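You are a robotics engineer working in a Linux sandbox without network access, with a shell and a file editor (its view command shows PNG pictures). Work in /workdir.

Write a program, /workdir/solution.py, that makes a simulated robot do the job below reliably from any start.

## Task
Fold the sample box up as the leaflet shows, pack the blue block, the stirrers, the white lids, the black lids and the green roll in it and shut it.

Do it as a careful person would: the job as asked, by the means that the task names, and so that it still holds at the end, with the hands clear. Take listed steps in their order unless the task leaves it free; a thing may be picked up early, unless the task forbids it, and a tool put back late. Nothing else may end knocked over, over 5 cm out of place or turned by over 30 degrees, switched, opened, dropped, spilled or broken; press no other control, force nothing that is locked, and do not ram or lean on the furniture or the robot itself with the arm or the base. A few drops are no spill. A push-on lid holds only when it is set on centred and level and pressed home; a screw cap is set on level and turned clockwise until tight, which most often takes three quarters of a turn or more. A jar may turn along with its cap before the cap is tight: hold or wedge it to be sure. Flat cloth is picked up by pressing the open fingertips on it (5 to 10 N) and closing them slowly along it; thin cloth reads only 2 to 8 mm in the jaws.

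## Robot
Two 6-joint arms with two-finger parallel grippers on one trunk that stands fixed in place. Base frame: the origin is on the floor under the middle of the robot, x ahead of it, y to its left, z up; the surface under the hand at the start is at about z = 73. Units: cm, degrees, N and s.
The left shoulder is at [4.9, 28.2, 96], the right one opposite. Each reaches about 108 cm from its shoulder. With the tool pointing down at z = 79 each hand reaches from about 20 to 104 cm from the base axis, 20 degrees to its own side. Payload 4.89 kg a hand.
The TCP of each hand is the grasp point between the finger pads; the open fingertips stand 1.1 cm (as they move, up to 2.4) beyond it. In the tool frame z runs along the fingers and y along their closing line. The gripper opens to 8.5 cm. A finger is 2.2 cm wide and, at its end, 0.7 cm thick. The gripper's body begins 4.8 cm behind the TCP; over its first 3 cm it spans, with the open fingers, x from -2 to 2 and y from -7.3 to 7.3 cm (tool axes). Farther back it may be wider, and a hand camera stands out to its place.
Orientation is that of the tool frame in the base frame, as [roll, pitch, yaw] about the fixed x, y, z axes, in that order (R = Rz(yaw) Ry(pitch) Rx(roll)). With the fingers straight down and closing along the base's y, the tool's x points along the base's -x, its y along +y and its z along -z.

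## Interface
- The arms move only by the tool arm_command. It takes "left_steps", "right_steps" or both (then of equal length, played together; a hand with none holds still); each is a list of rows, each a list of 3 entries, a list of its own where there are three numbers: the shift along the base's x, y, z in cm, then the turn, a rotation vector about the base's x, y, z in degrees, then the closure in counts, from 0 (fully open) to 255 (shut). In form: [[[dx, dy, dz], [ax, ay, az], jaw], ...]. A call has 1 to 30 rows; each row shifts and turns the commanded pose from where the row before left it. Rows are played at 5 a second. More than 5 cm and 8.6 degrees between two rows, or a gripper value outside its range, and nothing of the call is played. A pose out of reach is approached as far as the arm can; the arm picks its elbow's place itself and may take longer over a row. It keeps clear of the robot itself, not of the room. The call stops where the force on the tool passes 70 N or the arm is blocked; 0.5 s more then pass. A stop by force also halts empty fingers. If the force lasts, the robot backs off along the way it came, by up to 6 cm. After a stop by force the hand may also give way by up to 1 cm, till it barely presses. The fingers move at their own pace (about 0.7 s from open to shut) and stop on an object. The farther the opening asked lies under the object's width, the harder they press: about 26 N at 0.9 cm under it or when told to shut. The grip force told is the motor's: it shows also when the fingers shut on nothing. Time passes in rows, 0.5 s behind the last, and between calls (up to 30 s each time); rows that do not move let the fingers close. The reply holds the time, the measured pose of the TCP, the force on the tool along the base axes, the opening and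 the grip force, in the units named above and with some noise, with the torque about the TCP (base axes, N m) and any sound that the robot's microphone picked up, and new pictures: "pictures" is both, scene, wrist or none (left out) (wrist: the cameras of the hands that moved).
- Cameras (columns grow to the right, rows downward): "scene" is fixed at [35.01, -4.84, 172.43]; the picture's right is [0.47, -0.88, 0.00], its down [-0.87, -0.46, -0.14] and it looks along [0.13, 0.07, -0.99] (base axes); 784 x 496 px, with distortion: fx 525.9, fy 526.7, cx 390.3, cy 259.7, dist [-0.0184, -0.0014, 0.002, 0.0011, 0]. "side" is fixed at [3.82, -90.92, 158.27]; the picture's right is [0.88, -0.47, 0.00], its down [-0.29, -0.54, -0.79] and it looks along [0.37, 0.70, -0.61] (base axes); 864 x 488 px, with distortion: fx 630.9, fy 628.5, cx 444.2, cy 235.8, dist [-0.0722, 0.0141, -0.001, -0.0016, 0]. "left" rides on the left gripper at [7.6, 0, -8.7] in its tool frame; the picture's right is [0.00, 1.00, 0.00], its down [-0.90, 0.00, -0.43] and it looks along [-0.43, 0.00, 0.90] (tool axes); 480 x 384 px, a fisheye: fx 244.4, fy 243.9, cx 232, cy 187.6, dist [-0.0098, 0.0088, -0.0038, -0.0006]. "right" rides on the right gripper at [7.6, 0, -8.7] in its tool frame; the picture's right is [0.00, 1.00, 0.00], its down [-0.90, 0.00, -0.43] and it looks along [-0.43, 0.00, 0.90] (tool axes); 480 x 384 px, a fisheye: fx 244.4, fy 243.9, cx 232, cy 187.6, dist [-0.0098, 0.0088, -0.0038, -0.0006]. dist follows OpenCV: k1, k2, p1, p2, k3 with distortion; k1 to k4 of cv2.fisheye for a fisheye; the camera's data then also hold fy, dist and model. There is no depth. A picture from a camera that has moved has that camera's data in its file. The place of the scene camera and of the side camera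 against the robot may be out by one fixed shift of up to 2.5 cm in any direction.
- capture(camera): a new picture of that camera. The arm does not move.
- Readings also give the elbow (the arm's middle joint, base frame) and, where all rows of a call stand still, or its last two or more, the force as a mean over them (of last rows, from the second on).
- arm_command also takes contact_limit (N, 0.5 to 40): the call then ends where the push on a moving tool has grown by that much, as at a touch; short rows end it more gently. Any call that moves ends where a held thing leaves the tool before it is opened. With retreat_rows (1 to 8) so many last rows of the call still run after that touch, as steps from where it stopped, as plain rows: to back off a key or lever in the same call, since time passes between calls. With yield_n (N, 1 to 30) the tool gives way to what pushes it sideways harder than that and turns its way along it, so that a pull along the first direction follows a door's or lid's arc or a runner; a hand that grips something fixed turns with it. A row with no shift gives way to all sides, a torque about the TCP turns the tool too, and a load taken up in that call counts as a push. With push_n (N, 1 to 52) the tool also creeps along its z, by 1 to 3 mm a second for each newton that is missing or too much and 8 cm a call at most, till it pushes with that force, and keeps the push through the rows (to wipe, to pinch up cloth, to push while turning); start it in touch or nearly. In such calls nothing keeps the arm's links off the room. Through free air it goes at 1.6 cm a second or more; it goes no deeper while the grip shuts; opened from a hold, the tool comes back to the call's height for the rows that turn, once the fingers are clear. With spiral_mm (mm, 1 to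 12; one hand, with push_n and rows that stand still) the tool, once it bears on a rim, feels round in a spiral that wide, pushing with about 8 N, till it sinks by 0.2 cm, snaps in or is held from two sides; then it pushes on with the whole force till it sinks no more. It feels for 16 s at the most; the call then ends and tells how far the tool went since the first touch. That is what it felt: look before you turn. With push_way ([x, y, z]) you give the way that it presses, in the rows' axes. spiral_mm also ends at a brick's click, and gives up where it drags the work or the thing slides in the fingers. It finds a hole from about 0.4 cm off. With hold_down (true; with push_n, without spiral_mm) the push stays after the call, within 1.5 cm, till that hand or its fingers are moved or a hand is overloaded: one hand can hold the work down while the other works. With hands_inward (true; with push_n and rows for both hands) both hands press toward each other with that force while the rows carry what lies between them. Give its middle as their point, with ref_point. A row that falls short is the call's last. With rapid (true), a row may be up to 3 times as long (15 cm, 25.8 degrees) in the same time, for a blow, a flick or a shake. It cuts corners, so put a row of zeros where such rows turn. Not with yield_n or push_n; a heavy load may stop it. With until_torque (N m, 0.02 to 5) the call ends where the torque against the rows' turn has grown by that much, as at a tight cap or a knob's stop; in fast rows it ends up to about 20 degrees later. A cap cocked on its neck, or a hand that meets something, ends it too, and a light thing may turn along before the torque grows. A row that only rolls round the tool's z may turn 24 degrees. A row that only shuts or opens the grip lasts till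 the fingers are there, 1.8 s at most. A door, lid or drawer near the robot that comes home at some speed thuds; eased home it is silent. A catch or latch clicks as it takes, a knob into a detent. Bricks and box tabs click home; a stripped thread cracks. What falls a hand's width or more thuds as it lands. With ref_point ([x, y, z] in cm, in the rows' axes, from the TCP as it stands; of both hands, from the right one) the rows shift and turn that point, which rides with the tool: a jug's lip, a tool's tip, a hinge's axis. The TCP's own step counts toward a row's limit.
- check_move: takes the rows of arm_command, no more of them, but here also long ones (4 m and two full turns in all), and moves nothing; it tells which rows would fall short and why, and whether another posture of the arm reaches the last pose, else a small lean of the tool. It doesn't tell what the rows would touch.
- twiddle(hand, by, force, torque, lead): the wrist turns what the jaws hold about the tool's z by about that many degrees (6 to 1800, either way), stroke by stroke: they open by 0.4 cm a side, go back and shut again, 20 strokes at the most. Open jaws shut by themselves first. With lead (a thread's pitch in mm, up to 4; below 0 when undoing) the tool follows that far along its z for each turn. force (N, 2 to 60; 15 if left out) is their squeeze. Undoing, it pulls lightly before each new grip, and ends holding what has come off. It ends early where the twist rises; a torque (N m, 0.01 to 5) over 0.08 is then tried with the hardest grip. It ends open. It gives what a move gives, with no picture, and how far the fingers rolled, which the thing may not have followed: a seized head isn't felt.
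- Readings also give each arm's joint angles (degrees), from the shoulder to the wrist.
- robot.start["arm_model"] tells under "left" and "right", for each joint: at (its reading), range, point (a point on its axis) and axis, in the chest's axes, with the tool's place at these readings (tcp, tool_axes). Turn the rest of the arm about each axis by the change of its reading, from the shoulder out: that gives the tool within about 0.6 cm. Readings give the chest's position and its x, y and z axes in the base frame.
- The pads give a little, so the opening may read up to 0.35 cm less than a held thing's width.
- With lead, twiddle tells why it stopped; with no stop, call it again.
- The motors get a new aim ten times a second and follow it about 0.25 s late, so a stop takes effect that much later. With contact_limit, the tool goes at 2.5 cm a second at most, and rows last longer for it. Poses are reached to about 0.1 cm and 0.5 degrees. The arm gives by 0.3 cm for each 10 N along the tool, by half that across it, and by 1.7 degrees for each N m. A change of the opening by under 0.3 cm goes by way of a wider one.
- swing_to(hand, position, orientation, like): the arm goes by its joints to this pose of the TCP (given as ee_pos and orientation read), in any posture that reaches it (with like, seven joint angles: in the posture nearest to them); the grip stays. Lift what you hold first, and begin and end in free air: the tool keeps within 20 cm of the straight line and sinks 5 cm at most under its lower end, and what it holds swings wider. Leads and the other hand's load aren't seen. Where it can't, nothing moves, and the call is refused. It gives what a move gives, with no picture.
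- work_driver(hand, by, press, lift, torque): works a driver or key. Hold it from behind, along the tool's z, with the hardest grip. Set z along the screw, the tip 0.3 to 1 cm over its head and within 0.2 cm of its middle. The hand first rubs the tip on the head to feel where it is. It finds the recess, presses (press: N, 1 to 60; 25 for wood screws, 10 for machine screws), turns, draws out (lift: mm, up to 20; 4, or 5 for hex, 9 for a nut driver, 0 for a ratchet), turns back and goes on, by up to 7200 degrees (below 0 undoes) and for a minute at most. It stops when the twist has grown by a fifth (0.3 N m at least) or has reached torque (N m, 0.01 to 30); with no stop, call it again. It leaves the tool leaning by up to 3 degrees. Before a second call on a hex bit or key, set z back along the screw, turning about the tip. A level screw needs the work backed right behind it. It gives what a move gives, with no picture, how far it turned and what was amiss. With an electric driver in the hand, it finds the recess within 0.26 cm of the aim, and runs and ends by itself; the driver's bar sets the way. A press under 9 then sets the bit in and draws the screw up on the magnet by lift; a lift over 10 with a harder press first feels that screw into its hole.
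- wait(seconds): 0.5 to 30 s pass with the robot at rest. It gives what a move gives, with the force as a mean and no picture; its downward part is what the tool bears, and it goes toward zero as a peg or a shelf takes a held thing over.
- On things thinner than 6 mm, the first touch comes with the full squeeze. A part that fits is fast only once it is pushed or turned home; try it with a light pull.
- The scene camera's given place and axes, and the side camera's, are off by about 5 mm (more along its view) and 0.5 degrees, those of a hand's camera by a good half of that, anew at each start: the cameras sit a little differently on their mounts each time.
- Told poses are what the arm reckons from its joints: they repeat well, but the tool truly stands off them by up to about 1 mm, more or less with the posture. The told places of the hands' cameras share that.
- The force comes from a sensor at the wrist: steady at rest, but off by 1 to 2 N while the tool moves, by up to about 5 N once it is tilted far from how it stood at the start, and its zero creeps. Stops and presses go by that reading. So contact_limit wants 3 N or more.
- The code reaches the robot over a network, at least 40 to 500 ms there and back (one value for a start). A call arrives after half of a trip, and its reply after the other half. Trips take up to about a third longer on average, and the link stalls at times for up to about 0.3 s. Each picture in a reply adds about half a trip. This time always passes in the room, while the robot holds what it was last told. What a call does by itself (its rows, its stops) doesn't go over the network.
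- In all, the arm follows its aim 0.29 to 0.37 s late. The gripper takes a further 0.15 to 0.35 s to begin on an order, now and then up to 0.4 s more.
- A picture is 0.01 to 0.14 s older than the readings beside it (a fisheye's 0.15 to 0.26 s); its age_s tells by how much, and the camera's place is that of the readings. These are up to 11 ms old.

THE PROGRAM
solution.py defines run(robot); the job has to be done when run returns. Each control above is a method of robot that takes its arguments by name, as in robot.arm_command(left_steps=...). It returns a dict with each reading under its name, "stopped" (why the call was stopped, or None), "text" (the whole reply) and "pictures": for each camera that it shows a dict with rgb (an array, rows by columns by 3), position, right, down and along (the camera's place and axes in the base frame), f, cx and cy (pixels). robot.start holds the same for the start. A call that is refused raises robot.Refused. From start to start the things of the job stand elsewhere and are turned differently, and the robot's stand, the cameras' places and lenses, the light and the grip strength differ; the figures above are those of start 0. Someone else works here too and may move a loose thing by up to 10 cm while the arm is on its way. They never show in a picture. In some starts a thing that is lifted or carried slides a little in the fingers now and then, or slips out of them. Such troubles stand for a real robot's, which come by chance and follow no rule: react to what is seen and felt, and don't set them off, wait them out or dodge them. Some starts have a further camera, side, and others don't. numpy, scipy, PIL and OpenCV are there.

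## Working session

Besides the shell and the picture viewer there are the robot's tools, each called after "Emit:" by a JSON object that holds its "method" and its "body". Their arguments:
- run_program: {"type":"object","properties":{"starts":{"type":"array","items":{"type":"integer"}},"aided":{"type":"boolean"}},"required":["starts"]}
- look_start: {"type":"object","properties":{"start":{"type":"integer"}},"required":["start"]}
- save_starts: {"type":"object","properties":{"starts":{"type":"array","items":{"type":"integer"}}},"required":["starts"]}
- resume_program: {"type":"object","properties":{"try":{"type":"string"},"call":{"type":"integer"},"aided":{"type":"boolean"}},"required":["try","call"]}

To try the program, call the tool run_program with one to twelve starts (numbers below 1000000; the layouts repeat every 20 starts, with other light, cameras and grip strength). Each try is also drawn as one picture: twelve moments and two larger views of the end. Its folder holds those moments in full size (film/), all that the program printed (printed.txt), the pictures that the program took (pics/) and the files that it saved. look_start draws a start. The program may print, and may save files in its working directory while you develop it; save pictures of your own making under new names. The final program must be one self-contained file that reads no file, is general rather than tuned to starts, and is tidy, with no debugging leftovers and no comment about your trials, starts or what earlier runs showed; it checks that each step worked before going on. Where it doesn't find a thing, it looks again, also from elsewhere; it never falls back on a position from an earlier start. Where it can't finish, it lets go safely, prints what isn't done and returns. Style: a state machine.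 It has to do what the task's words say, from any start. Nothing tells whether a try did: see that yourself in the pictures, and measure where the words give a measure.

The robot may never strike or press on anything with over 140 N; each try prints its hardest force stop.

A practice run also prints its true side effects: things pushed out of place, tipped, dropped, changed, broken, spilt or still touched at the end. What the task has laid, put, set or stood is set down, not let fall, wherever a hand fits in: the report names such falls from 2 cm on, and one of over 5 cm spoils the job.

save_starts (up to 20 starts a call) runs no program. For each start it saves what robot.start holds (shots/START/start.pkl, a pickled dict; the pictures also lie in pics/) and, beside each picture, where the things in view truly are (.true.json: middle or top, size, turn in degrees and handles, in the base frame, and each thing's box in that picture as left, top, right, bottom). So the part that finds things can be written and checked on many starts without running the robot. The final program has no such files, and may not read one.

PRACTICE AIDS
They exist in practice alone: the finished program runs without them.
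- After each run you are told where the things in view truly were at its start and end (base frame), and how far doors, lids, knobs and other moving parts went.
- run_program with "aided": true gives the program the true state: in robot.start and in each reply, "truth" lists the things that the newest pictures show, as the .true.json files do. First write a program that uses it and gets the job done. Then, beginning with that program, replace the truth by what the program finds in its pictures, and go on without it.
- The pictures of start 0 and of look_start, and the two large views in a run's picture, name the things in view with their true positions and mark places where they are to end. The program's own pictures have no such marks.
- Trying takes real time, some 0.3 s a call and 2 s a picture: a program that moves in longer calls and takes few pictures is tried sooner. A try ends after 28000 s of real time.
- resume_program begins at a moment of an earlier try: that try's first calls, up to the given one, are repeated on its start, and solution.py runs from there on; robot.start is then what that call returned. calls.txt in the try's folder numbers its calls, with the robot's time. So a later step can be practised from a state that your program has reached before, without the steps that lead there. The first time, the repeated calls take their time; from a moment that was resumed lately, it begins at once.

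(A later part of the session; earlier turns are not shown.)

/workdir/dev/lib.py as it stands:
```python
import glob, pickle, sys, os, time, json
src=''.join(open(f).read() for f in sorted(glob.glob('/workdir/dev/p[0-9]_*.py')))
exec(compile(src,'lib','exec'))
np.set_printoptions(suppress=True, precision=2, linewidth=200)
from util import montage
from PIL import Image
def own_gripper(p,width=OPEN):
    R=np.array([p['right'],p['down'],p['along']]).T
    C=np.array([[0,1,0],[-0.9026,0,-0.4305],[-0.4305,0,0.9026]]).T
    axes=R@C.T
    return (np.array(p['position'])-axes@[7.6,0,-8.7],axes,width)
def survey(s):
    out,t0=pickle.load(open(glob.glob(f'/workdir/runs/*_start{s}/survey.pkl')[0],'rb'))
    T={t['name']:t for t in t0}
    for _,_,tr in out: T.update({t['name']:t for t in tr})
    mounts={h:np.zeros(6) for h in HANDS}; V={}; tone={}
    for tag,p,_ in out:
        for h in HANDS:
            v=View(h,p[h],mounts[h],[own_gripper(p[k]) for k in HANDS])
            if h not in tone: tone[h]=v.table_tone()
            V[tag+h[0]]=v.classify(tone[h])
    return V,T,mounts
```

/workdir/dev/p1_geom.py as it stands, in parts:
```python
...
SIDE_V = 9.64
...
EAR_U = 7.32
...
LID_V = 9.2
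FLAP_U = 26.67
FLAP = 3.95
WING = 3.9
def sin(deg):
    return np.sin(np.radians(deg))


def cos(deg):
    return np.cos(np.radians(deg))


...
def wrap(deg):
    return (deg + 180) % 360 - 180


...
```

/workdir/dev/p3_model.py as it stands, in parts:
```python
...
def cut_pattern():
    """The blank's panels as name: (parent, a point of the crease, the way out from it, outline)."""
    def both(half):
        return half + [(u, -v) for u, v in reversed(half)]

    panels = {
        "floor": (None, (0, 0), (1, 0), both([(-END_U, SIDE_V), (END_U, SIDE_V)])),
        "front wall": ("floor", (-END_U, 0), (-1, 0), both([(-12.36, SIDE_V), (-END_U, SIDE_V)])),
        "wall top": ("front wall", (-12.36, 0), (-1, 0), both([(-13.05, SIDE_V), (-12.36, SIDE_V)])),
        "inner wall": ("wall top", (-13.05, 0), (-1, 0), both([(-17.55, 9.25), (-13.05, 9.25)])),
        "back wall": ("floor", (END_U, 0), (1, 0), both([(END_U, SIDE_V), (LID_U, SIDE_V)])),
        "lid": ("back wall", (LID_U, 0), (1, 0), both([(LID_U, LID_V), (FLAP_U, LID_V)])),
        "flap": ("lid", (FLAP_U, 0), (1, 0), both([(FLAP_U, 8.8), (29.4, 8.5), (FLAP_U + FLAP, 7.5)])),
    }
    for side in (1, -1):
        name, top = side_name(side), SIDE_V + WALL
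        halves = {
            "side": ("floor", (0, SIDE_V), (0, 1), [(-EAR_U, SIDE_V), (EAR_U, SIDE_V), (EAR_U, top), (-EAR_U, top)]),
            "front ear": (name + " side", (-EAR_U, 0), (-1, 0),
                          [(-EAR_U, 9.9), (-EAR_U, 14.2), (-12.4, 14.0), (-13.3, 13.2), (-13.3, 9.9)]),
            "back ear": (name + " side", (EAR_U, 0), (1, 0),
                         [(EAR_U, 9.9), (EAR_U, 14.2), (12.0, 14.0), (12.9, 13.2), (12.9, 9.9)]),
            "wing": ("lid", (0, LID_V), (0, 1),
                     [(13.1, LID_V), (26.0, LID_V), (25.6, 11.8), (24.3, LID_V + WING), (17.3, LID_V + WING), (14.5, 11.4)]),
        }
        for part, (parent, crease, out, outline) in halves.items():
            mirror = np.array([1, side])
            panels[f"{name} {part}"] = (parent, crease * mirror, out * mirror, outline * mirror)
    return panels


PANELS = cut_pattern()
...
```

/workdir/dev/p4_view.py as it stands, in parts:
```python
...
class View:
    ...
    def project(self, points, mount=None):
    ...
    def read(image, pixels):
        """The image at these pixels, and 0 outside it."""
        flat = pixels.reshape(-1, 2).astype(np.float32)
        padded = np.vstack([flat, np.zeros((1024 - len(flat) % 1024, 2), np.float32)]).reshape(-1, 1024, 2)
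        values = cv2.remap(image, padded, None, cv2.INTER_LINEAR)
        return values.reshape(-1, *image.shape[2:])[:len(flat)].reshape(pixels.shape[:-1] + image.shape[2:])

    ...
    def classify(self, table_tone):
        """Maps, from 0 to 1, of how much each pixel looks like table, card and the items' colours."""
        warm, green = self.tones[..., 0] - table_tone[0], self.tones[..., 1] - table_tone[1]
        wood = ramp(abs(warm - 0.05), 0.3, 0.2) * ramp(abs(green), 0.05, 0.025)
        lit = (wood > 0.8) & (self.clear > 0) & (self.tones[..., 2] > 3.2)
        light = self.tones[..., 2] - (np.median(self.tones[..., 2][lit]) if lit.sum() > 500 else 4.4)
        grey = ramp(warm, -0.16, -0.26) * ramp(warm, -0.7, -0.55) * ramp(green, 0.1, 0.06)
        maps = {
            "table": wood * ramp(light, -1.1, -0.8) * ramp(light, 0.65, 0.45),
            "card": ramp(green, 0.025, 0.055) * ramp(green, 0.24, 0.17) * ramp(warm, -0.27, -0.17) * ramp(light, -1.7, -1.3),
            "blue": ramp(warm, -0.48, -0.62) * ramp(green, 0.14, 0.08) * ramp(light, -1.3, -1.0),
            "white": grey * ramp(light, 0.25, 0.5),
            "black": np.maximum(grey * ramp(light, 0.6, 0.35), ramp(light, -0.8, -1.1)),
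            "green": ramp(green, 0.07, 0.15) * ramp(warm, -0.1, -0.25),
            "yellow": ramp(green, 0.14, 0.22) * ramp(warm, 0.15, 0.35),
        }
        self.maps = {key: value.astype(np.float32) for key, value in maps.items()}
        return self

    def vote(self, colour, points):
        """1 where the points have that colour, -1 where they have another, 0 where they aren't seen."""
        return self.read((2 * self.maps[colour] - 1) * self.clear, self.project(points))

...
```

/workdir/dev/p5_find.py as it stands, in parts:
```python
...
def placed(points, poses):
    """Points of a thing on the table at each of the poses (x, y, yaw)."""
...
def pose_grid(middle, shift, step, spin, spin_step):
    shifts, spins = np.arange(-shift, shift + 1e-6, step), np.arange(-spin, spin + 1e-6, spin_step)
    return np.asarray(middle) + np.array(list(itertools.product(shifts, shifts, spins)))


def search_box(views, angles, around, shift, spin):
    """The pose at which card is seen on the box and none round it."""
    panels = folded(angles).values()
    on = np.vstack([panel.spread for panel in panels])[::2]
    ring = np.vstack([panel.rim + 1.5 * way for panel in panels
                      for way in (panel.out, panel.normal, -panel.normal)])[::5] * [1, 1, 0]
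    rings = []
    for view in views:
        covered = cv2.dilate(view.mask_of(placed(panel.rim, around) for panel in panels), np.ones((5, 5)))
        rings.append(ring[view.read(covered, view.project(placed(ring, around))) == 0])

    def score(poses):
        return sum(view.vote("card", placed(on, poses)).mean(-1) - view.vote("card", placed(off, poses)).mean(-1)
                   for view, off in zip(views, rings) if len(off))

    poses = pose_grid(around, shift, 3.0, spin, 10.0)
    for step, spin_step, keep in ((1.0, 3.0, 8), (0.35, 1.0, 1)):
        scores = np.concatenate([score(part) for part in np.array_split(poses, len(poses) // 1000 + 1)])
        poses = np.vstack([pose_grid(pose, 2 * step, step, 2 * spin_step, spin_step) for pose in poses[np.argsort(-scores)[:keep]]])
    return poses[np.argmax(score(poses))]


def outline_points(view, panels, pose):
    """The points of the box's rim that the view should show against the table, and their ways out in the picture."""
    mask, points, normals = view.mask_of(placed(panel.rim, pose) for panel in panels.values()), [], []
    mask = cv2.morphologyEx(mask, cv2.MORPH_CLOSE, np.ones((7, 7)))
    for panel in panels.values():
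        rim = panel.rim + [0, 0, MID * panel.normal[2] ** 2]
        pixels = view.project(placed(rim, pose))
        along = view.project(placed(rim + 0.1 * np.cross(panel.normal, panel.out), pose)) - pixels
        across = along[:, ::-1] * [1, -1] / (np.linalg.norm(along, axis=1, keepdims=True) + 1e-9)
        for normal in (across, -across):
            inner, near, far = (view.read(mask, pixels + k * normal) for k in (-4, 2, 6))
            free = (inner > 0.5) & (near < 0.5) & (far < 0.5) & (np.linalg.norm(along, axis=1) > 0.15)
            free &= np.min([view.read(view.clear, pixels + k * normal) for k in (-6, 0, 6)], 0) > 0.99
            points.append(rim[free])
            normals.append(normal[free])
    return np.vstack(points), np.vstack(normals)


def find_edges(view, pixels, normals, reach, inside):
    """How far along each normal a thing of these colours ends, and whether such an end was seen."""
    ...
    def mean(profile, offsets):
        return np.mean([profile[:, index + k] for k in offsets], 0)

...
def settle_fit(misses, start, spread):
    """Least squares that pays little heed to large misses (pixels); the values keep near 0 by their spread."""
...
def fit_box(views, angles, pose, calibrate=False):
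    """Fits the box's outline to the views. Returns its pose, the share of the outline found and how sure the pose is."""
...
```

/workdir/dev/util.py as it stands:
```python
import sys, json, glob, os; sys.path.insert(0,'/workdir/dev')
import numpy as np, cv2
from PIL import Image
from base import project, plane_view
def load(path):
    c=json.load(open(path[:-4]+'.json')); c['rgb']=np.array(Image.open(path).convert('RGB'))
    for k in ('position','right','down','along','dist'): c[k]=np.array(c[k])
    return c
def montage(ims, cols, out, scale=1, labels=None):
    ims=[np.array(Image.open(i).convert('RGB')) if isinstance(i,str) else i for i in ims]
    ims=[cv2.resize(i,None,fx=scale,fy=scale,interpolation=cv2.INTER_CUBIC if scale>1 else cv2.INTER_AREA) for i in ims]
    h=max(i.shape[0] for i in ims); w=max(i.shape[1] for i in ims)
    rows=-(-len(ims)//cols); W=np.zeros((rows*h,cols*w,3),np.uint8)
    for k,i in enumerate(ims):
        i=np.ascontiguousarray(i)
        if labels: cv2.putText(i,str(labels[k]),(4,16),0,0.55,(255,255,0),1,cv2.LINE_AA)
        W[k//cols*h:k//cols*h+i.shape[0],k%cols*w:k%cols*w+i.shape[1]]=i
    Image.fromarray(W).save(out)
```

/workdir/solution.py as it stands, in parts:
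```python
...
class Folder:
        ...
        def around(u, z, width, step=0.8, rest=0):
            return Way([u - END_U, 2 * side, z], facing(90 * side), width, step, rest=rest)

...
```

```bash
cd /workdir/dev && python3 - <<'EOF'
s=open('p3_model.py').read()
s=s.replace('both([(-13.05, SIDE_V), (-12.36, SIDE_V)])','both([(-13.05, LID_V), (-12.36, LID_V)])')
s=s.replace('''both([(-17.55, 9.25), (-13.05, 9.25)])),''','''
                       both([(-17.6, 3.4), (-17.9, 3.9), (-17.9, 6.7), (-17.6, 7.2), (-17.6, LID_V), (-13.05, LID_V)])),''').replace('(-1, 0), \n','(-1, 0),\n')
s=s.replace("both([(FLAP_U, 8.8), (29.4, 8.5), (FLAP_U + FLAP, 7.5)])","both([(FLAP_U, 8.8), (FLAP_U + FLAP, 7.6)])")
s=s.replace("[(-EAR_U, 9.9), (-EAR_U, 14.2), (-12.4, 14.0), (-13.3, 13.2), (-13.3, 9.9)]","[(-EAR_U, 10.0), (-EAR_U, 14.16), (-11.3, 14.16), (-13.36, 13.1), (-13.36, 10.0)]")
s=s.replace("[(EAR_U, 9.9), (EAR_U, 14.2), (12.0, 14.0), (12.9, 13.2), (12.9, 9.9)]","[(EAR_U, 10.0), (EAR_U, 14.16), (10.8, 14.16), (12.76, 13.1), (12.76, 10.0)]")
s=s.replace("[(13.1, LID_V), (26.0, LID_V), (25.6, 11.8), (24.3, LID_V + WING), (17.3, LID_V + WING), (14.5, 11.4)]","[(13.0, LID_V), (26.0, LID_V), (24.5, LID_V + WING), (17.2, LID_V + WING), (14.5, 11.55), (13.4, 10.3)]")
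s+='''

def firm(name, angles):
    """Whether a panel lies flat or stands locked, so that its place is known."""
    return name is None or angles.get(name, 0) in (0, 90) and firm(PANELS[name][0], angles)


class Item:
    """A thing to pack: round, or oblong along its own x. Marks are (colour, from, to) along or out from its middle."""

    def __init__(self, name, length, width, height, marks):
        self.name, self.length, self.width, self.height, self.round = name, length, width, height, length == width
        self.pose = None
        self.marks = [(colour, self.patch(near, far)) for colour, near, far in marks]

    def patch(self, near, far):
        if self.round:
            flat = [(r * cos(a), r * sin(a)) for r in (near, far) for a in np.arange(0, 360, 30) + 40 * r]
        else:
            flat = [(sign * u, v * self.width) for sign in (1, -1) for u in np.linspace(near, far, 4) for v in (-0.36, 0, 0.36)]
        return np.c_[flat, np.full(len(flat), self.height)]

    def outline(self, margin=0.0, z=0.0):
        """Points round the item and the way out at each."""
        if self.round:
            out = np.array([[cos(a), sin(a), 0] for a in range(0, 360, 10)])
            return out * (self.width / 2 + margin) + [0, 0, z], out
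        half = np.array([self.length / 2, self.width / 2, 0])
        out = np.repeat([[1, 0, 0], [0, 1, 0], [-1, 0, 0], [0, -1, 0]], 9, 0)
        along = np.tile(np.linspace(-0.85, 0.85, 9), 4)[:, None] * np.cross([0, 0, 1], out)
        return (out + along) * half + margin * out + [0, 0, z], out


def packing_list():
    return [Item("blue block", 6.5, 4.0, 1.6, [("blue", 0.5, 2.9)]),
            Item("stirrers", 9.0, 2.3, 1.7, [("yellow", 0.3, 1.2), ("card", 2.3, 4.1)]),
            Item("white lids", 5.4, 5.4, 1.7, [("white", 1.0, 2.3)]),
            Item("black lids", 5.4, 5.4, 1.7, [("black", 1.0, 2.3)]),
            Item("green roll", 4.5, 4.5, 1.7, [("green", 1.9, 2.05), ("white", 0.9, 1.2)])]
'''
open('p3_model.py','w').write(s)
s=open('p1_geom.py').read()
s=s.replace("FLAP_U = 26.67\nFLAP = 3.95","FLAP_U = 26.62\nFLAP = 3.9")
open('p1_geom.py','w').write(s)
s=open('p4_view.py').read()
s=s.replace('''        self.maps = {key''','''        maps["ground"] = np.maximum(maps["table"], maps["card"])
        self.maps = {key''')
open('p4_view.py','w').write(s)
s=open('p5_find.py').read()
old=s[s.index("    poses = pose_grid(around, shift, 3.0"):s.index("def outline_points")]
s=s.replace(old,'''    return best_pose(score, around, shift, 3.0, spin, 10.0)[0]


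''')
s=s.replace('''def search_box(''','''def best_pose(score, around, shift, step, spin, spin_step):
    """Searches a grid of poses, then finer grids round the best of them."""
    poses = pose_grid(around, shift, step, spin, spin_step)
    for keep in (8, 1):
        scores = np.concatenate([score(part) for part in np.array_split(poses, len(poses) // 2000 + 1)])
        step, spin_step = step / 3, spin_step / 3
        poses = np.vstack([pose_grid(pose, 2 * step, step, 2 * spin_step * bool(spin), spin_step)
                           for pose in poses[np.argsort(-scores)[:keep]]])
    scores = score(poses)
    return poses[scores.argmax()], scores.max()


def search_box(''')
s=s.replace("def outline_points(view, panels, pose):","def outline_points(view, panels, names, pose):")
s=s.replace('''    for panel in panels.values():
        rim = panel.rim + [0''','''    for panel in map(panels.get, names):
        rim = panel.rim + [0''')
s=s.replace("outline_points(view, panels, pose)\n","outline_points(view, panels, [name for name in panels if firm(name, angles)], pose)\n")
s+='''

def search_item(view, item, around, shift, level=0.0):
    """The likeliest pose of an item that lies at this level, and how well it matches, up to 1."""
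    ring = item.outline(1.1, level + item.height / 2)[0][::2]

    def score(poses):
        marks = [view.vote(colour, placed(points + [0, 0, level], poses)).mean(-1) for colour, points in item.marks]
        return (np.min(marks, 0) + np.mean(marks, 0) + view.vote("ground", placed(ring, poses)).mean(-1)) / 3

    return best_pose(score, (*around[:2], 0), shift, 0.9, 0 if item.round else 90, 30.0)


def fit_item(view, item, pose, level=0.0):
    """Fits the item's outline, which runs along its foot on the camera's side and along its top elsewhere."""
    pose, (points, out) = np.array(pose, float), item.outline(0.0, level)
    outside = view.maps["table" if any(colour == "card" for colour, _ in item.marks) else "ground"]
    for reach in (7, 3):
        ways = placed(points + out, pose) - placed(points, pose)
        far = ((view.position - placed(points, pose)) * ways).sum(1) < 0
        rim = points + np.outer(far, [0, 0, item.height])
        pixels = view.project(placed(rim, pose))
        along = view.project(placed(rim + 0.1 * np.cross([0, 0, 1], out), pose)) - pixels
        normals = along[:, ::-1] * [1, -1] / np.linalg.norm(along, axis=1, keepdims=True)
        normals *= np.sign(((view.project(placed(rim + 0.1 * out, pose)) - pixels) * normals).sum(1))[:, None]
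        offsets, seen = find_edges(view, pixels, normals, reach, 1 - outside)
        seen &= view.read(view.clear, pixels + 4 * normals) > 0.99
        edges = (pixels + offsets[:, None] * normals)[seen]
        change, _, _ = settle_fit(lambda values: ((view.project(placed(rim[seen], pose + values)) - edges) * normals[seen]).sum(1),
                                  np.zeros(3), np.array([0.2, 0.2, 0.01 if item.round else 5.0]))
        pose += change
    return pose
'''
open('p5_find.py','w').write(s)
EOF
cat > t2.py <<'EOF'
from lib import *
for s in map(int,sys.argv[1:]):
    V,T,m=survey(s); b=T['sample box']; tr=np.array([*b['centre'][:2],b['yaw']+90])
    p0=search_box([V['Al'],V['Ar']],{},(48,0,0),24,180)
    p2,q2,d2=fit_box([V[k] for k in ('Al','Ar','Bl','Br')],{},p0,True)
    line=f'{s} {np.array([*(p2-tr)[:2],wrap(p2[2]-tr[2])])} {q2:.2f}'; t=time.time()
    for it in packing_list():
        c=T[it.name]; tr=np.array([*c['centre'][:2],c['yaw']])
        def e(p):
            d=np.hypot(*(p-tr)[:2]); return f'{d:.2f}'+('' if it.round else f'/{wrap(2*(p[2]-tr[2]))/2:.0f}')
        r=[search_item(V[k],it,(52,0),42) for k in ('Al','Ar')]
        k=int(r[1][1]>r[0][1]); v=V[('Al','Ar')[k]]
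        line+=f' |{it.name[:3]} {r[k][1]:.2f} {e(r[k][0])}>{e(fit_item(v,it,r[k][0]))} o{r[1-k][1]:.2f}'+('!' if np.hypot(*(r[1-k][0]-tr)[:2])>2 else '')
        for k in ('Dl','Dr'):
            if np.linalg.norm(own_gripper(V[k].picture)[0][:2]-tr[:2])<1:
                p,q=search_item(V[k],it,tr+[1,1,0],5); line+=f' D{q:.2f} {e(p)}>{e(fit_item(V[k],it,p))}'
    print(line,round(time.time()-t,1))
EOF
python3 t2.py 20 21 22 23 24 25 26 27 28 29 30 31
```

```text
20 [ 0.03 -0.03  0.05] 0.99 |blu 1.00 0.10/-2>0.02/-2 o0.66 D1.00 0.22/-6>0.09/-0 |sti 0.89 0.50/1>0.08/1 o0.39! D0.85 0.41/-2>0.23/4 |whi 1.00 0.10>0.08 o0.89 |bla 0.99 0.20>0.17 o0.66! |gre 1.00 0.14>0.50 o0.80 0.9
21 [-0.03 -0.    0.21] 1.00 |blu 0.99 0.32/-4>0.05/1 o0.25! D1.00 0.10/-7>0.05/1 |sti 0.97 0.10/-5>0.10/0 o0.40! D1.00 0.14/1>0.26/0 |whi 1.00 0.28>0.15 o0.68! |bla 1.00 0.22>0.10 o0.75 |gre 1.00 0.14>0.31 o0.43 0.9
22 [0.01 0.17 0.3 ] 0.99 |blu 1.00 0.10/-3>0.14/0 o0.28 |sti 0.93 0.10/-1>0.28/0 o0.87 D1.00 0.00/3>0.22/-1 |whi 1.00 0.00>0.10 o0.65! |bla 1.00 0.10>0.20 o0.63! |gre 0.99 0.10>0.36 o0.65 D0.98 0.22>0.10 0.9
23 [ 0.14 -0.02 -0.19] 1.00 |blu 1.00 0.20/1>0.02/1 o0.62 D1.00 0.42/1>0.14/0 |sti 0.85 0.28/-3>0.07/-0 o0.38! D0.90 0.42/-3>0.18/-0 |whi 1.00 0.10>0.11 o0.64! |bla 0.99 0.42>0.36 o0.58! |gre 1.00 0.00>0.37 o0.61 0.9
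24 [ 0.02  0.04 -0.14] 1.00 |blu 1.00 0.22/1>0.16/0 o0.54 |sti 0.94 0.28/1>0.04/0 o0.40! |whi 1.00 0.14>0.08 o0.66! |bla 1.00 0.00>0.10 o0.60! D1.00 0.22>0.10 |gre 1.00 0.00>0.21 o0.65 D1.00 0.10>0.06 0.9
25 [ 0.12  0.04 -0.33] 1.00 |blu 1.00 0.20/-3>0.09/0 o0.26! |sti 0.93 0.10/0>0.17/0 o0.86 |whi 1.00 0.14>0.06 o0.66! |bla 0.99 0.51>0.20 o0.59! D1.00 0.22>0.29 |gre 0.96 0.00>0.11 o0.19! D1.00 0.14>0.03 0.9
26 [0.01 0.09 0.39] 1.00 |blu 1.00 0.00/-3>0.07/-0 o0.24! |sti 0.66 0.36/0>0.13/-0 o0.40! D0.92 0.10/3>0.29/1 |whi 1.00 0.10>0.12 o0.62! |bla 0.93 0.45>0.22 o0.67! |gre 0.99 0.10>0.44 o0.74 D1.00 0.30>0.17 1.0
27 [-0.05  0.03  0.16] 1.00 |blu 1.00 0.22/2>0.24/-1 o0.47 |sti 0.95 0.10/2>0.06/0 o0.85 |whi 1.00 0.10>0.08 o0.79 D1.00 0.22>0.13 |bla 1.00 0.51>0.24 o0.67! D1.00 0.32>0.15 |gre 1.00 0.00>0.36 o0.77 1.0
28 [ 0.02 -0.01  0.13] 1.00 |blu 0.99 0.36/2>0.13/-1 o0.69 |sti 0.79 0.22/0>0.14/0 o0.40! D0.99 0.14/0>0.22/1 |whi 1.00 0.10>0.05 o0.66! |bla 0.97 0.14>0.06 o0.67! |gre 1.00 0.00>0.31 o0.47 D1.00 0.10>0.06 1.0
29 [0.01 0.02 0.32] 1.00 |blu 1.00 0.20/-1>0.05/0 o0.26! |sti 0.95 0.10/-1>0.11/1 o0.40! |whi 1.00 0.10>0.06 o0.78 |bla 0.93 0.36>0.35 o0.65! D1.00 0.32>0.24 |gre 1.00 0.10>0.44 o0.86 D1.00 0.10>0.06 1.0
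30 [-0.16  0.16 -0.27] 1.00 |blu 1.00 0.22/-1>0.09/-0 o0.26! |sti 0.98 0.20/-1>0.20/1 o0.40! |whi 1.00 0.14>0.08 o0.66! D1.00 0.20>0.31 |bla 1.00 0.10>0.14 o0.98 D1.00 0.36>0.19 |gre 1.00 0.14>0.39 o0.19! 1.0
31 [-0.13  0.06 -0.55] 1.00 |blu 1.00 0.22/-5>0.08/-1 o0.26! D1.00 0.30/-5>0.10/-0 |sti 0.98 0.22/-0>0.19/-0 o0.40! |whi 1.00 0.22>0.10 o0.68! |bla 1.00 0.20>0.27 o0.93 D1.00 0.32>0.14 |gre 1.00 0.10>0.37 o0.19! 1.0
```

```bash
cd /workdir/dev && cat > opt.py <<'EOF'
import numpy as np, sys
from scipy.optimize import minimize
rng=np.random.default_rng(int(sys.argv[1]))
IT=[(6.5,4.0),(9,2.3),(5.4,5.4),(5.4,5.4),(4.5,4.5)]
def rect_pts(hx,hy,n=5):
    t=np.linspace(-1,1,n); return np.vstack([np.c_[t*hx,t*0+hy],np.c_[t*hx,t*0-hy],np.c_[t*0+hx,t*hy],np.c_[t*0-hx,t*hy]])
def tf(P,p):
    c,s=np.cos(p[2]),np.sin(p[2]); return P@np.array([[c,s],[-s,c]])+p[:2]
def sd(P,k,p):
    c,s=np.cos(p[2]),np.sin(p[2]); Q=(P-p[:2])@np.array([[c,-s],[s,c]]); L,W=IT[k]
    if L==W: return np.linalg.norm(Q,axis=1)-L/2
    d=abs(Q)-[L/2,W/2]; return np.linalg.norm(np.maximum(d,0),axis=1)+np.minimum(d.max(1),0)
a=np.linspace(0,2*np.pi,24,endpoint=False)
OUT=[np.c_[np.cos(a),np.sin(a)]*L/2 if L==W else rect_pts(L/2,W/2,7) for L,W in IT]
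def cons(x):
    X=x[:15].reshape(5,3); o=[]
    for k,p in enumerate(X):
        W=IT[k][1]; P=tf(OUT[k],p)
        o+=[P[:,0].min()+6.4,7.1-P[:,0].max(),9.0-P[:,1].max(),9.0+P[:,1].min()]
        for s in (1,-1):
            F=tf(rect_pts(1.1,0.55,3)+[0,s*(W/2+0.55)],p)
            K=tf(np.array([[-1.35,s*(W/2+2.65)],[1.35,s*(W/2+2.65)]]),p)
            o+=list(K[:,0]+6.8)+list(9.5-abs(K[:,1]))+list(np.maximum(7.17-K[:,0],np.minimum(4.0-abs(K[:,1]),9.5-K[:,0])))
            for j in range(k): o.append(sd(F,j,X[j]).min())
        for j in range(k): o.append(min(sd(P,j,X[j]).min(),sd(tf(OUT[j],X[j]),k,p).min()))
    return np.array(o)-x[15]
best=[]
import time; t=time.time()
while time.time()-t<150:
    x=np.r_[np.c_[rng.uniform(-4,5,5),rng.uniform(-6,6,5),rng.choice([0,np.pi/2,0.8,-0.8],5)+rng.normal(0,.1,5)].ravel(),-1]
    r=minimize(lambda x:-x[15],x,jac=lambda x:-np.eye(16)[15],constraints={'type':'ineq','fun':cons},method='SLSQP',options={'maxiter':40})
    m=(cons(r.x)+r.x[15]).min(); best.append((m,r.x))
best.sort(key=lambda b:-b[0])
print(len(best))
for m,x in best[:4]: print(round(m,2),[(round(float(p[0]),1),round(float(p[1]),1),round(np.degrees(p[2])%180)) for p in x[:15].reshape(5,3)])
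EOF
OMP_NUM_THREADS=1 python3 opt.py 1 & OMP_NUM_THREADS=1 python3 /workdir/dev/opt.py 2; wait
```

```text
230
0.51 [(3.3, -4.2, 179), (-2.4, 3.0, 124), (-3.2, -3.5, 20), (3.9, 1.5, 53), (1.3, 6.3, 82)]
0.44 [(-2.7, -0.8, 0), (-0.4, 4.3, 136), (-0.9, -5.9, 111), (4.0, -2.6, 170), (4.2, 5.2, 56)]
0.39 [(-2.8, 0.2, 0), (-1.4, 5.1, 18), (-1.3, -4.9, 125), (3.6, 0.9, 36), (4.5, -4.5, 140)]
0.29 [(3.1, 5.0, 47), (-2.6, 3.5, 56), (0.6, -6.0, 111), (3.9, -1.4, 90), (-1.4, -1.2, 140)]
244
0.48 [(-1.9, -0.7, 22), (-1.7, 4.7, 40), (-0.8, -5.8, 111), (3.9, 2.4, 40), (4.4, -4.1, 180)]
0.46 [(4.3, -1.5, 93), (-2.1, 4.4, 131), (3.8, 5.1, 59), (-0.5, -5.9, 69), (-3.7, -1.4, 164)]
0.45 [(-1.6, -4.3, 65), (0.3, 3.9, 71), (4.0, 1.2, 173), (4.0, -4.7, 128), (-3.7, 4.0, 170)]
0.42 [(3.0, 4.3, 8), (1.0, -3.3, 106), (-3.3, 3.2, 168), (-3.3, -3.7, 0), (4.4, -1.3, 8)]
```

```bash
cd /workdir && grep -rhi "check\|fall short\|out of reach\|left the tool\|stopped" runs/0[01]*/log.txt runs/0[01]*/printed.txt 2>/dev/null | cut -c1-330 | awk 'NR%6==1' | head -24; ls runs/022_start4/pics | head -8
```

```text
[32] look t=85.6 | L -2.88,5.28,3.44 F2.4,1.0,-0.2 w8.5 | R 0.14,-12.41,9.62 F1.2,0.6,-1.1 w1.9 stopped in row 3 (left hand): the held thing left the tool; the commanded pose is now the measured one
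-90 near15 80 [34, 26, 21, 21, 21, 21] right hand would fall short: row 17, 18, 19, 20, 21, 22, 23, 24, 25, 26 (row 17: the arm would meet the robot'
[17] down t=97.9 | R -7.05,-3.34,5.73 F-5,-6,1 w5.07 stops so far: 3, the hardest at 80 N stopped in row 8 (right hand): the force on the tool passed its limit at 77 N (the readings are from after the stop); th
126_right.json
126_right.png
129_side.json
129_side.png
131_side.json
131_side.png
133_side.json
133_side.png
```

```bash
cd /workdir && grep -rh "check_move" dev/*.py | head -5; grep -rh "would\|all rows" runs/*/log.txt runs/*/printed.txt 2>/dev/null | cut -c1-400 | sort | uniq | head -8; grep -rh "contact" runs/*/log.txt | cut -c1-330 | head -3; grep -h "out of reach" runs/*/log.txt | cut -c1-400 | head -3
```

```text
            elif name == 'check_move': o += ' check ' + r['text'][:200]
        t=robot.check_move(right_steps=rows)['text']
-90 in20 80 [12, 0, 0, 0, 0, 15] right hand would fall short: row 23, 24, 25, 26 (row 23: the arm would meet the other arm; short by 1.1 cm and
-90 near15 80 [34, 26, 21, 21, 21, 21] right hand would fall short: row 17, 18, 19, 20, 21, 22, 23, 24, 25, 26 (row 17: the arm would meet the robot'
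-90 near30 80 [36, 35, 22, 22, 22, 22] right hand would fall short: row 16, 17, 18, 19, 20, 21, 22, 23, 24, 25, 26 (row 16: the arm would meet the ro
-90 near45 80 [37, 36, 26, 26, 26, 26] right hand would fall short: row 12, 13, 14, 15, 16, 17, 18, 19, 20, 21, 22, 23, 24, 25, 26 (row 12: the arm w
[12]  t=85.9 | l 28N | R -21.69,0.02,2.82 F-1,0,-0 w4.52 right hand out of reach, approached as far as the arm can: row 4 (row 4: the arm would meet the robot's body; short by 1
[2]  t=92.1 | l 28N | R -6.45,-0.06,2.98 F-0,2,4 w3.87 right hand out of reach, approached as far as the arm can: row 7 (row 7: the arm would meet the other arm; short by 0.4 
[31] up t=75.9 | l 25N | R -22.26,-3.00,8.14 F-1,-0,1 w4.52 right hand out of reach, approached as far as the arm can: row 13 (row 13: the arm would meet the robot's body; short by
[9] up t=86.3 | l 31N | R -16.05,-12.49,5.50 F-0,0,-1 w1.43 right hand out of reach, approached as far as the arm can: row 1 (row 1: the arm would meet the robot's body; short by 2
[31] up t=75.9 | l 25N | R -22.26,-3.00,8.14 F-1,-0,1 w4.52 right hand out of reach, approached as far as the arm can: row 13 (row 13: the arm would meet the robot's body; short by
[12]  t=85.9 | l 28N | R -21.69,0.02,2.82 F-1,0,-0 w4.52 right hand out of reach, approached as far as the arm can: row 4 (row 4: the arm would meet the robot's body; short by 1
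[9] up t=86.3 | l 31N | R -16.05,-12.49,5.50 F-0,0,-1 w1.43 right hand out of reach, approached as far as the arm can: row 1 (row 1: the arm would meet the robot's body; short by 2
```

```bash
cd /workdir && ls -la . dev && cat B L && cat dev/p1_geom.py dev/p2_arms.py
```

```text
.:
total 64
drwxr-xr-x  8 agent agent  4096 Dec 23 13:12 .
drwxr-xr-x 22 root  root   4096 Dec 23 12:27 ..
-rwxr-xr-x  1 agent agent   121 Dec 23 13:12 B
-rwxr-xr-x  1 agent agent   127 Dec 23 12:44 L
drwxr-xr-x  2 agent agent  4096 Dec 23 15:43 __pycache__
drwxr-xr-x  2 agent agent  4096 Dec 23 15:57 dev
drwxr-xr-x  2 agent agent  4096 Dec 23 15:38 pics
drwxr-xr-x 35 agent agent  4096 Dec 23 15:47 runs
drwxr-xr-x 22 agent agent  4096 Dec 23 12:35 shots
-rw-r--r--  1 agent agent 22714 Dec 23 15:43 solution.py
drwxr-xr-x  3 agent agent  4096 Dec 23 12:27 start0

dev:
total 3236
drwxr-xr-x 2 agent agent    4096 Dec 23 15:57 .
drwxr-xr-x 8 agent agent    4096 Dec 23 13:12 ..
-rw-r--r-- 1 agent agent 3180166 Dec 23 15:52 avg.pkl
-rw-r--r-- 1 agent agent    2164 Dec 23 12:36 base.py
-rw-r--r-- 1 agent agent    3549 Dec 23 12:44 base2.py
-rw-r--r-- 1 agent agent    1741 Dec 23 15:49 col.py
-rw-r--r-- 1 agent agent    2458 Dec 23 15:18 dbg.py
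-rw-r--r-- 1 agent agent     787 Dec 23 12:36 e1.py
-rw-r--r-- 1 agent agent    1071 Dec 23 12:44 e2.py
-rw-r--r-- 1 agent agent    1779 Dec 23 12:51 e3.py
-rw-r--r-- 1 agent agent    1126 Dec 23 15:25 e4.py
-rw-r--r-- 1 agent agent     641 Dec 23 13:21 e5.py
-rw-r--r-- 1 agent agent    1022 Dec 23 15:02 e6.py
-rw-r--r-- 1 agent agent     102 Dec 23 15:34 e7.py
-rw-r--r-- 1 agent agent    1181 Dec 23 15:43 e8.py
-rw-r--r-- 1 agent agent     987 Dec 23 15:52 lib.py
-rw-r--r-- 1 agent agent   10293 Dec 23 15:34 old_fold.py
-rw-r--r-- 1 agent agent    1977 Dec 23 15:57 opt.py
-rw-r--r-- 1 agent agent    2634 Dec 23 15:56 p1_geom.py
-rw-r--r-- 1 agent agent    6250 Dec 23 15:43 p2_arms.py
-rw-r--r-- 1 agent agent    5427 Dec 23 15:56 p3_model.py
-rw-r--r-- 1 agent agent    5893 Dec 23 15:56 p4_view.py
-rw-r--r-- 1 agent agent    8568 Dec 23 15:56 p5_find.py
-rw-r--r-- 1 agent agent    1235 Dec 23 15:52 t1.py
-rw-r--r-- 1 agent agent    1086 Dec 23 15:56 t2.py
-rw-r--r-- 1 agent agent    1001 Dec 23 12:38 util.py
#!/bin/bash
cd /workdir; cat dev/p[0-9]_*.py dev/dbg.py dev/$1.py > solution.py; python3 -m py_compile solution.py; date
#!/bin/bash
d=$(ls -d /workdir/runs/* | tail -${1:-1} | head -1); date; echo $d; cat $d/printed.txt | tail -20; cat $d/log.txt
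import itertools
import re

import cv2
import numpy as np
from scipy.spatial.transform import Rotation

TABLE_Z = 73.0
HANDS = ("left", "right")
DOWN = np.diag([-1.0, 1.0, -1.0])
OPEN = 8.5
PAD_HALF = 1.1
PAD_THICK = 0.75
GIVE = 0.034
WRIST_LENGTH = 24.2
WRIST_OFFSET = 12.7

CARD = 0.3
MID = CARD / 2
WALL = 4.72
SIDE_V = 9.64
END_U = 7.64
EAR_U = 7.32
LID_U = END_U + WALL
LID_V = 9.2
FLAP_U = 26.62
FLAP = 3.9
WING = 3.9


def sin(deg):
    return np.sin(np.radians(deg))


def cos(deg):
    return np.cos(np.radians(deg))


def turn(vector):
    return Rotation.from_rotvec(np.radians(vector)).as_matrix()


def rot_x(deg):
    return turn([deg, 0, 0])


def rot_y(deg):
    return turn([0, deg, 0])


def rot_z(deg):
    return turn([0, 0, deg])


def tip_reach(width):
    """How far the fingertips stand beyond the TCP at this opening."""
    return np.sqrt(5.75 ** 2 - (width / 2 - 0.57) ** 2) - 3.3


def jaw_counts(width):
    return int(np.clip(round(255 * (1 - width / OPEN)), 0, 255))


def facing(camera_heading, lean=0.0, lean_heading=None):
    """Fingers down, the camera toward a heading, the wrist leant toward a heading."""
    heading = camera_heading if lean_heading is None else lean_heading
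    return turn(lean * np.array([-sin(heading), cos(heading), 0])) @ rot_z(camera_heading + 180) @ DOWN


def wrap(deg):
    return (deg + 180) % 360 - 180


def attitude(axes):
    """The tool's axes as [lean about x, lean about y, camera heading]."""
    swing = np.cross([0, 0, -1.0], axes[:, 2])
    size = np.linalg.norm(swing)
    lean = swing / max(size, 1e-9) * np.degrees(np.arctan2(size, -axes[2, 2]))
    camera = turn(-lean) @ axes[:, 0]
    return np.array([lean[0], lean[1], np.degrees(np.arctan2(camera[1], camera[0]))])


def axes_of(angles):
    return turn([angles[0], angles[1], 0]) @ facing(angles[2])


class Way:
    """A waypoint: the place of a point of the fingertips, the tool's axes and the opening."""

    def __init__(self, point, axes, width, step=4.0, offset=(0, 0, 0), rest=0):
        self.axes = axes
        self.tcp = np.asarray(point, float) - np.asarray(offset, float) - axes[:, 2] * tip_reach(width)
        self.width, self.step, self.rest = width, step, rest


class Frame:
    """A level frame on the table."""

    def __init__(self, x, y, z, yaw):
        self.origin, self.yaw, self.axes = np.array([x, y, z], float), yaw, rot_z(yaw)

    def to_base(self, points):
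        return self.origin + np.asarray(points, float) @ self.axes.T

    def to_local(self, points):
        return (np.asarray(points, float) - self.origin) @ self.axes


class Failed(Exception):
    pass


class Arms:
    """Turns waypoints into rows and keeps track of what the arms were last told."""

    def __init__(self, robot):
        self.robot = robot
        self.reading = robot.start
        self.aim = {hand: self.pose(hand) for hand in HANDS}
        self.width = {hand: min(OPEN, self.opening(hand)) for hand in HANDS}
        self.column = {hand: np.add(robot.start["chest position"], robot.start["arm_model"][hand]["point"][0])[:2]
                       for hand in HANDS}
        self.heard = ""

    def pose(self, hand):
        axes = Rotation.from_euler("xyz", self.reading[hand + "_orientation"], degrees=True).as_matrix()
        return np.array(self.reading[hand + "_ee_pos"], float), axes

    def opening(self, hand):
        return self.reading[hand + "_grip_width"]

    def force(self, hand):
        return np.array(self.reading[hand + "_ft_force"], float)

    def tip(self, hand):
        tcp, axes = self.pose(hand)
        return tcp + axes[:, 2] * tip_reach(min(OPEN, self.opening(hand)))

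    def send(self, rows, **options):
        self.reading = self.robot.arm_command(**{hand + "_steps": r for hand, r in rows.items()}, **options)
        self.heard += self.reading["text"]
        if self.reading["stopped"]:
            self.aim = {hand: self.pose(hand) for hand in HANDS}
        return self.reading["stopped"]

    def roll(self, hand, tcp, axes):
        """The last joint's angle in this pose; it has a stop at 175 degrees either way."""
        reach = (tcp - WRIST_LENGTH * axes[:, 2])[:2] - self.column[hand]
        swing = np.degrees(np.arcsin(min(1.0, WRIST_OFFSET / np.linalg.norm(reach))))
        pan = np.degrees(np.arctan2(reach[1], reach[0])) + (swing if hand == "left" else -swing)
        return wrap(attitude(axes)[2] - pan - 180)

    def sample(self, frame, tracks):
        """One pose and opening for each row and hand; the hands' waypoints are reached together."""
        poses = {hand: [] for hand in tracks}
        now = {hand: self.aim[hand] for hand in tracks}
        for k in range(max(map(len, tracks.values()))):
            legs, count, rest = {}, 1, 0
            for hand, track in tracks.items():
                way = track[min(k, len(track) - 1)]
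                tcp, axes = frame.to_base(way.tcp), frame.axes @ way.axes
                shift, start = tcp - now[hand][0], attitude(now[hand][1])
                spin = attitude(axes) - start
                spin[2] = wrap(spin[2])
                if abs(spin[2]) > 30:
                    rolled = self.roll(hand, tcp, axes) - self.roll(hand, *now[hand])
                    spin[2] += 360 * round((rolled - spin[2]) / 360)
                count = max(count, np.linalg.norm(shift) / way.step, np.linalg.norm(spin) / 8.0)
                rest = max(rest, way.rest if k < len(track) else 0)
                legs[hand] = (now[hand][0], start, shift, spin, way.width)
                now[hand] = (tcp, axes)
            count = int(np.ceil(count - 1e-6))
            for hand, (tcp, start, shift, spin, width) in legs.items():
                for part in np.minimum(np.arange(1, count + rest + 1) / count, 1.0):
                    poses[hand].append((tcp + part * shift, axes_of(start + part * spin), width))
        return poses

    def rows_along(self, poses):
        """Rows from the present aim through the poses, with the number of the pose each row heads for."""
        rows, index = {hand: [] for hand in poses}, []
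        now = dict(self.aim)
        for k in range(len(next(iter(poses.values())))):
            legs = {}
            for hand, track in poses.items():
                tcp, axes, width = track[k]
                spin = Rotation.from_matrix(axes @ now[hand][1].T).as_rotvec(degrees=True)
                legs[hand] = (tcp - now[hand][0], spin, width)
                now[hand] = (tcp, axes)
            count = int(max(max(np.linalg.norm(s) / 4.9, np.linalg.norm(w) / 8.5) for s, w, _ in legs.values())) + 1
            for hand, (shift, spin, width) in legs.items():
                rows[hand] += [[(shift / count).tolist(), (spin / count).tolist(), jaw_counts(width)]] * count
            index += [k] * count
        return rows, index

    def move(self, frame, tracks, carrying=False, **options):
        """Plays the waypoints; returns why the move was stopped, or None."""
        poses = self.sample(frame, tracks)
        while next(iter(poses.values())):
            rows, index = self.rows_along(poses)
            count = max(n for n in range(1, min(30, len(index)) + 1) if n == len(index) or index[n] != index[n - 1])
            stopped = self.send({hand: r[:count] for hand, r in rows.items()}, **options)
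            done = index[count - 1]
            if stopped:
                row = re.search(r"row (\d+)", stopped)
                done = index[min(int(row.group(1)), count) - 1] if row else done
            for hand, track in poses.items():
                self.width[hand] = track[done][2]
                if not stopped:
                    short = f"{hand} hand out of reach" in self.reading["text"]
                    self.aim[hand] = self.pose(hand) if short else track[done][:2]
            if stopped and (carrying or "left the tool" not in stopped):
                return stopped
            poses = {hand: track[min(done + 1, len(track) - bool(stopped)):] for hand, track in poses.items()}
        return None

    def settle(self, hand):
        """Takes the measured pose of a hand in free air as its aim, if the two have drifted apart."""
        if np.linalg.norm(self.pose(hand)[0] - self.aim[hand][0]) > 0.2:
            self.aim[hand] = self.pose(hand)

    def press(self, hand, newtons):
        """Presses straight down with one hand and leaves the push on."""
        rows = [[[0, 0, 0], [0, 0, 0], jaw_counts(self.width[hand])]] * 4
        self.send({hand: rows}, push_n=newtons, hold_down=True, push_way=[0, 0, -1])

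    def unpress(self, hand):
        """After a kept push the aim lies below the tool by what the arm gives."""
        tcp, axes = self.pose(hand)
        self.aim[hand] = (tcp - [0, 0, GIVE * max(0.0, self.force(hand)[2])], self.aim[hand][1])

    def wait(self, seconds):
        self.reading = self.robot.wait(seconds=seconds)
```

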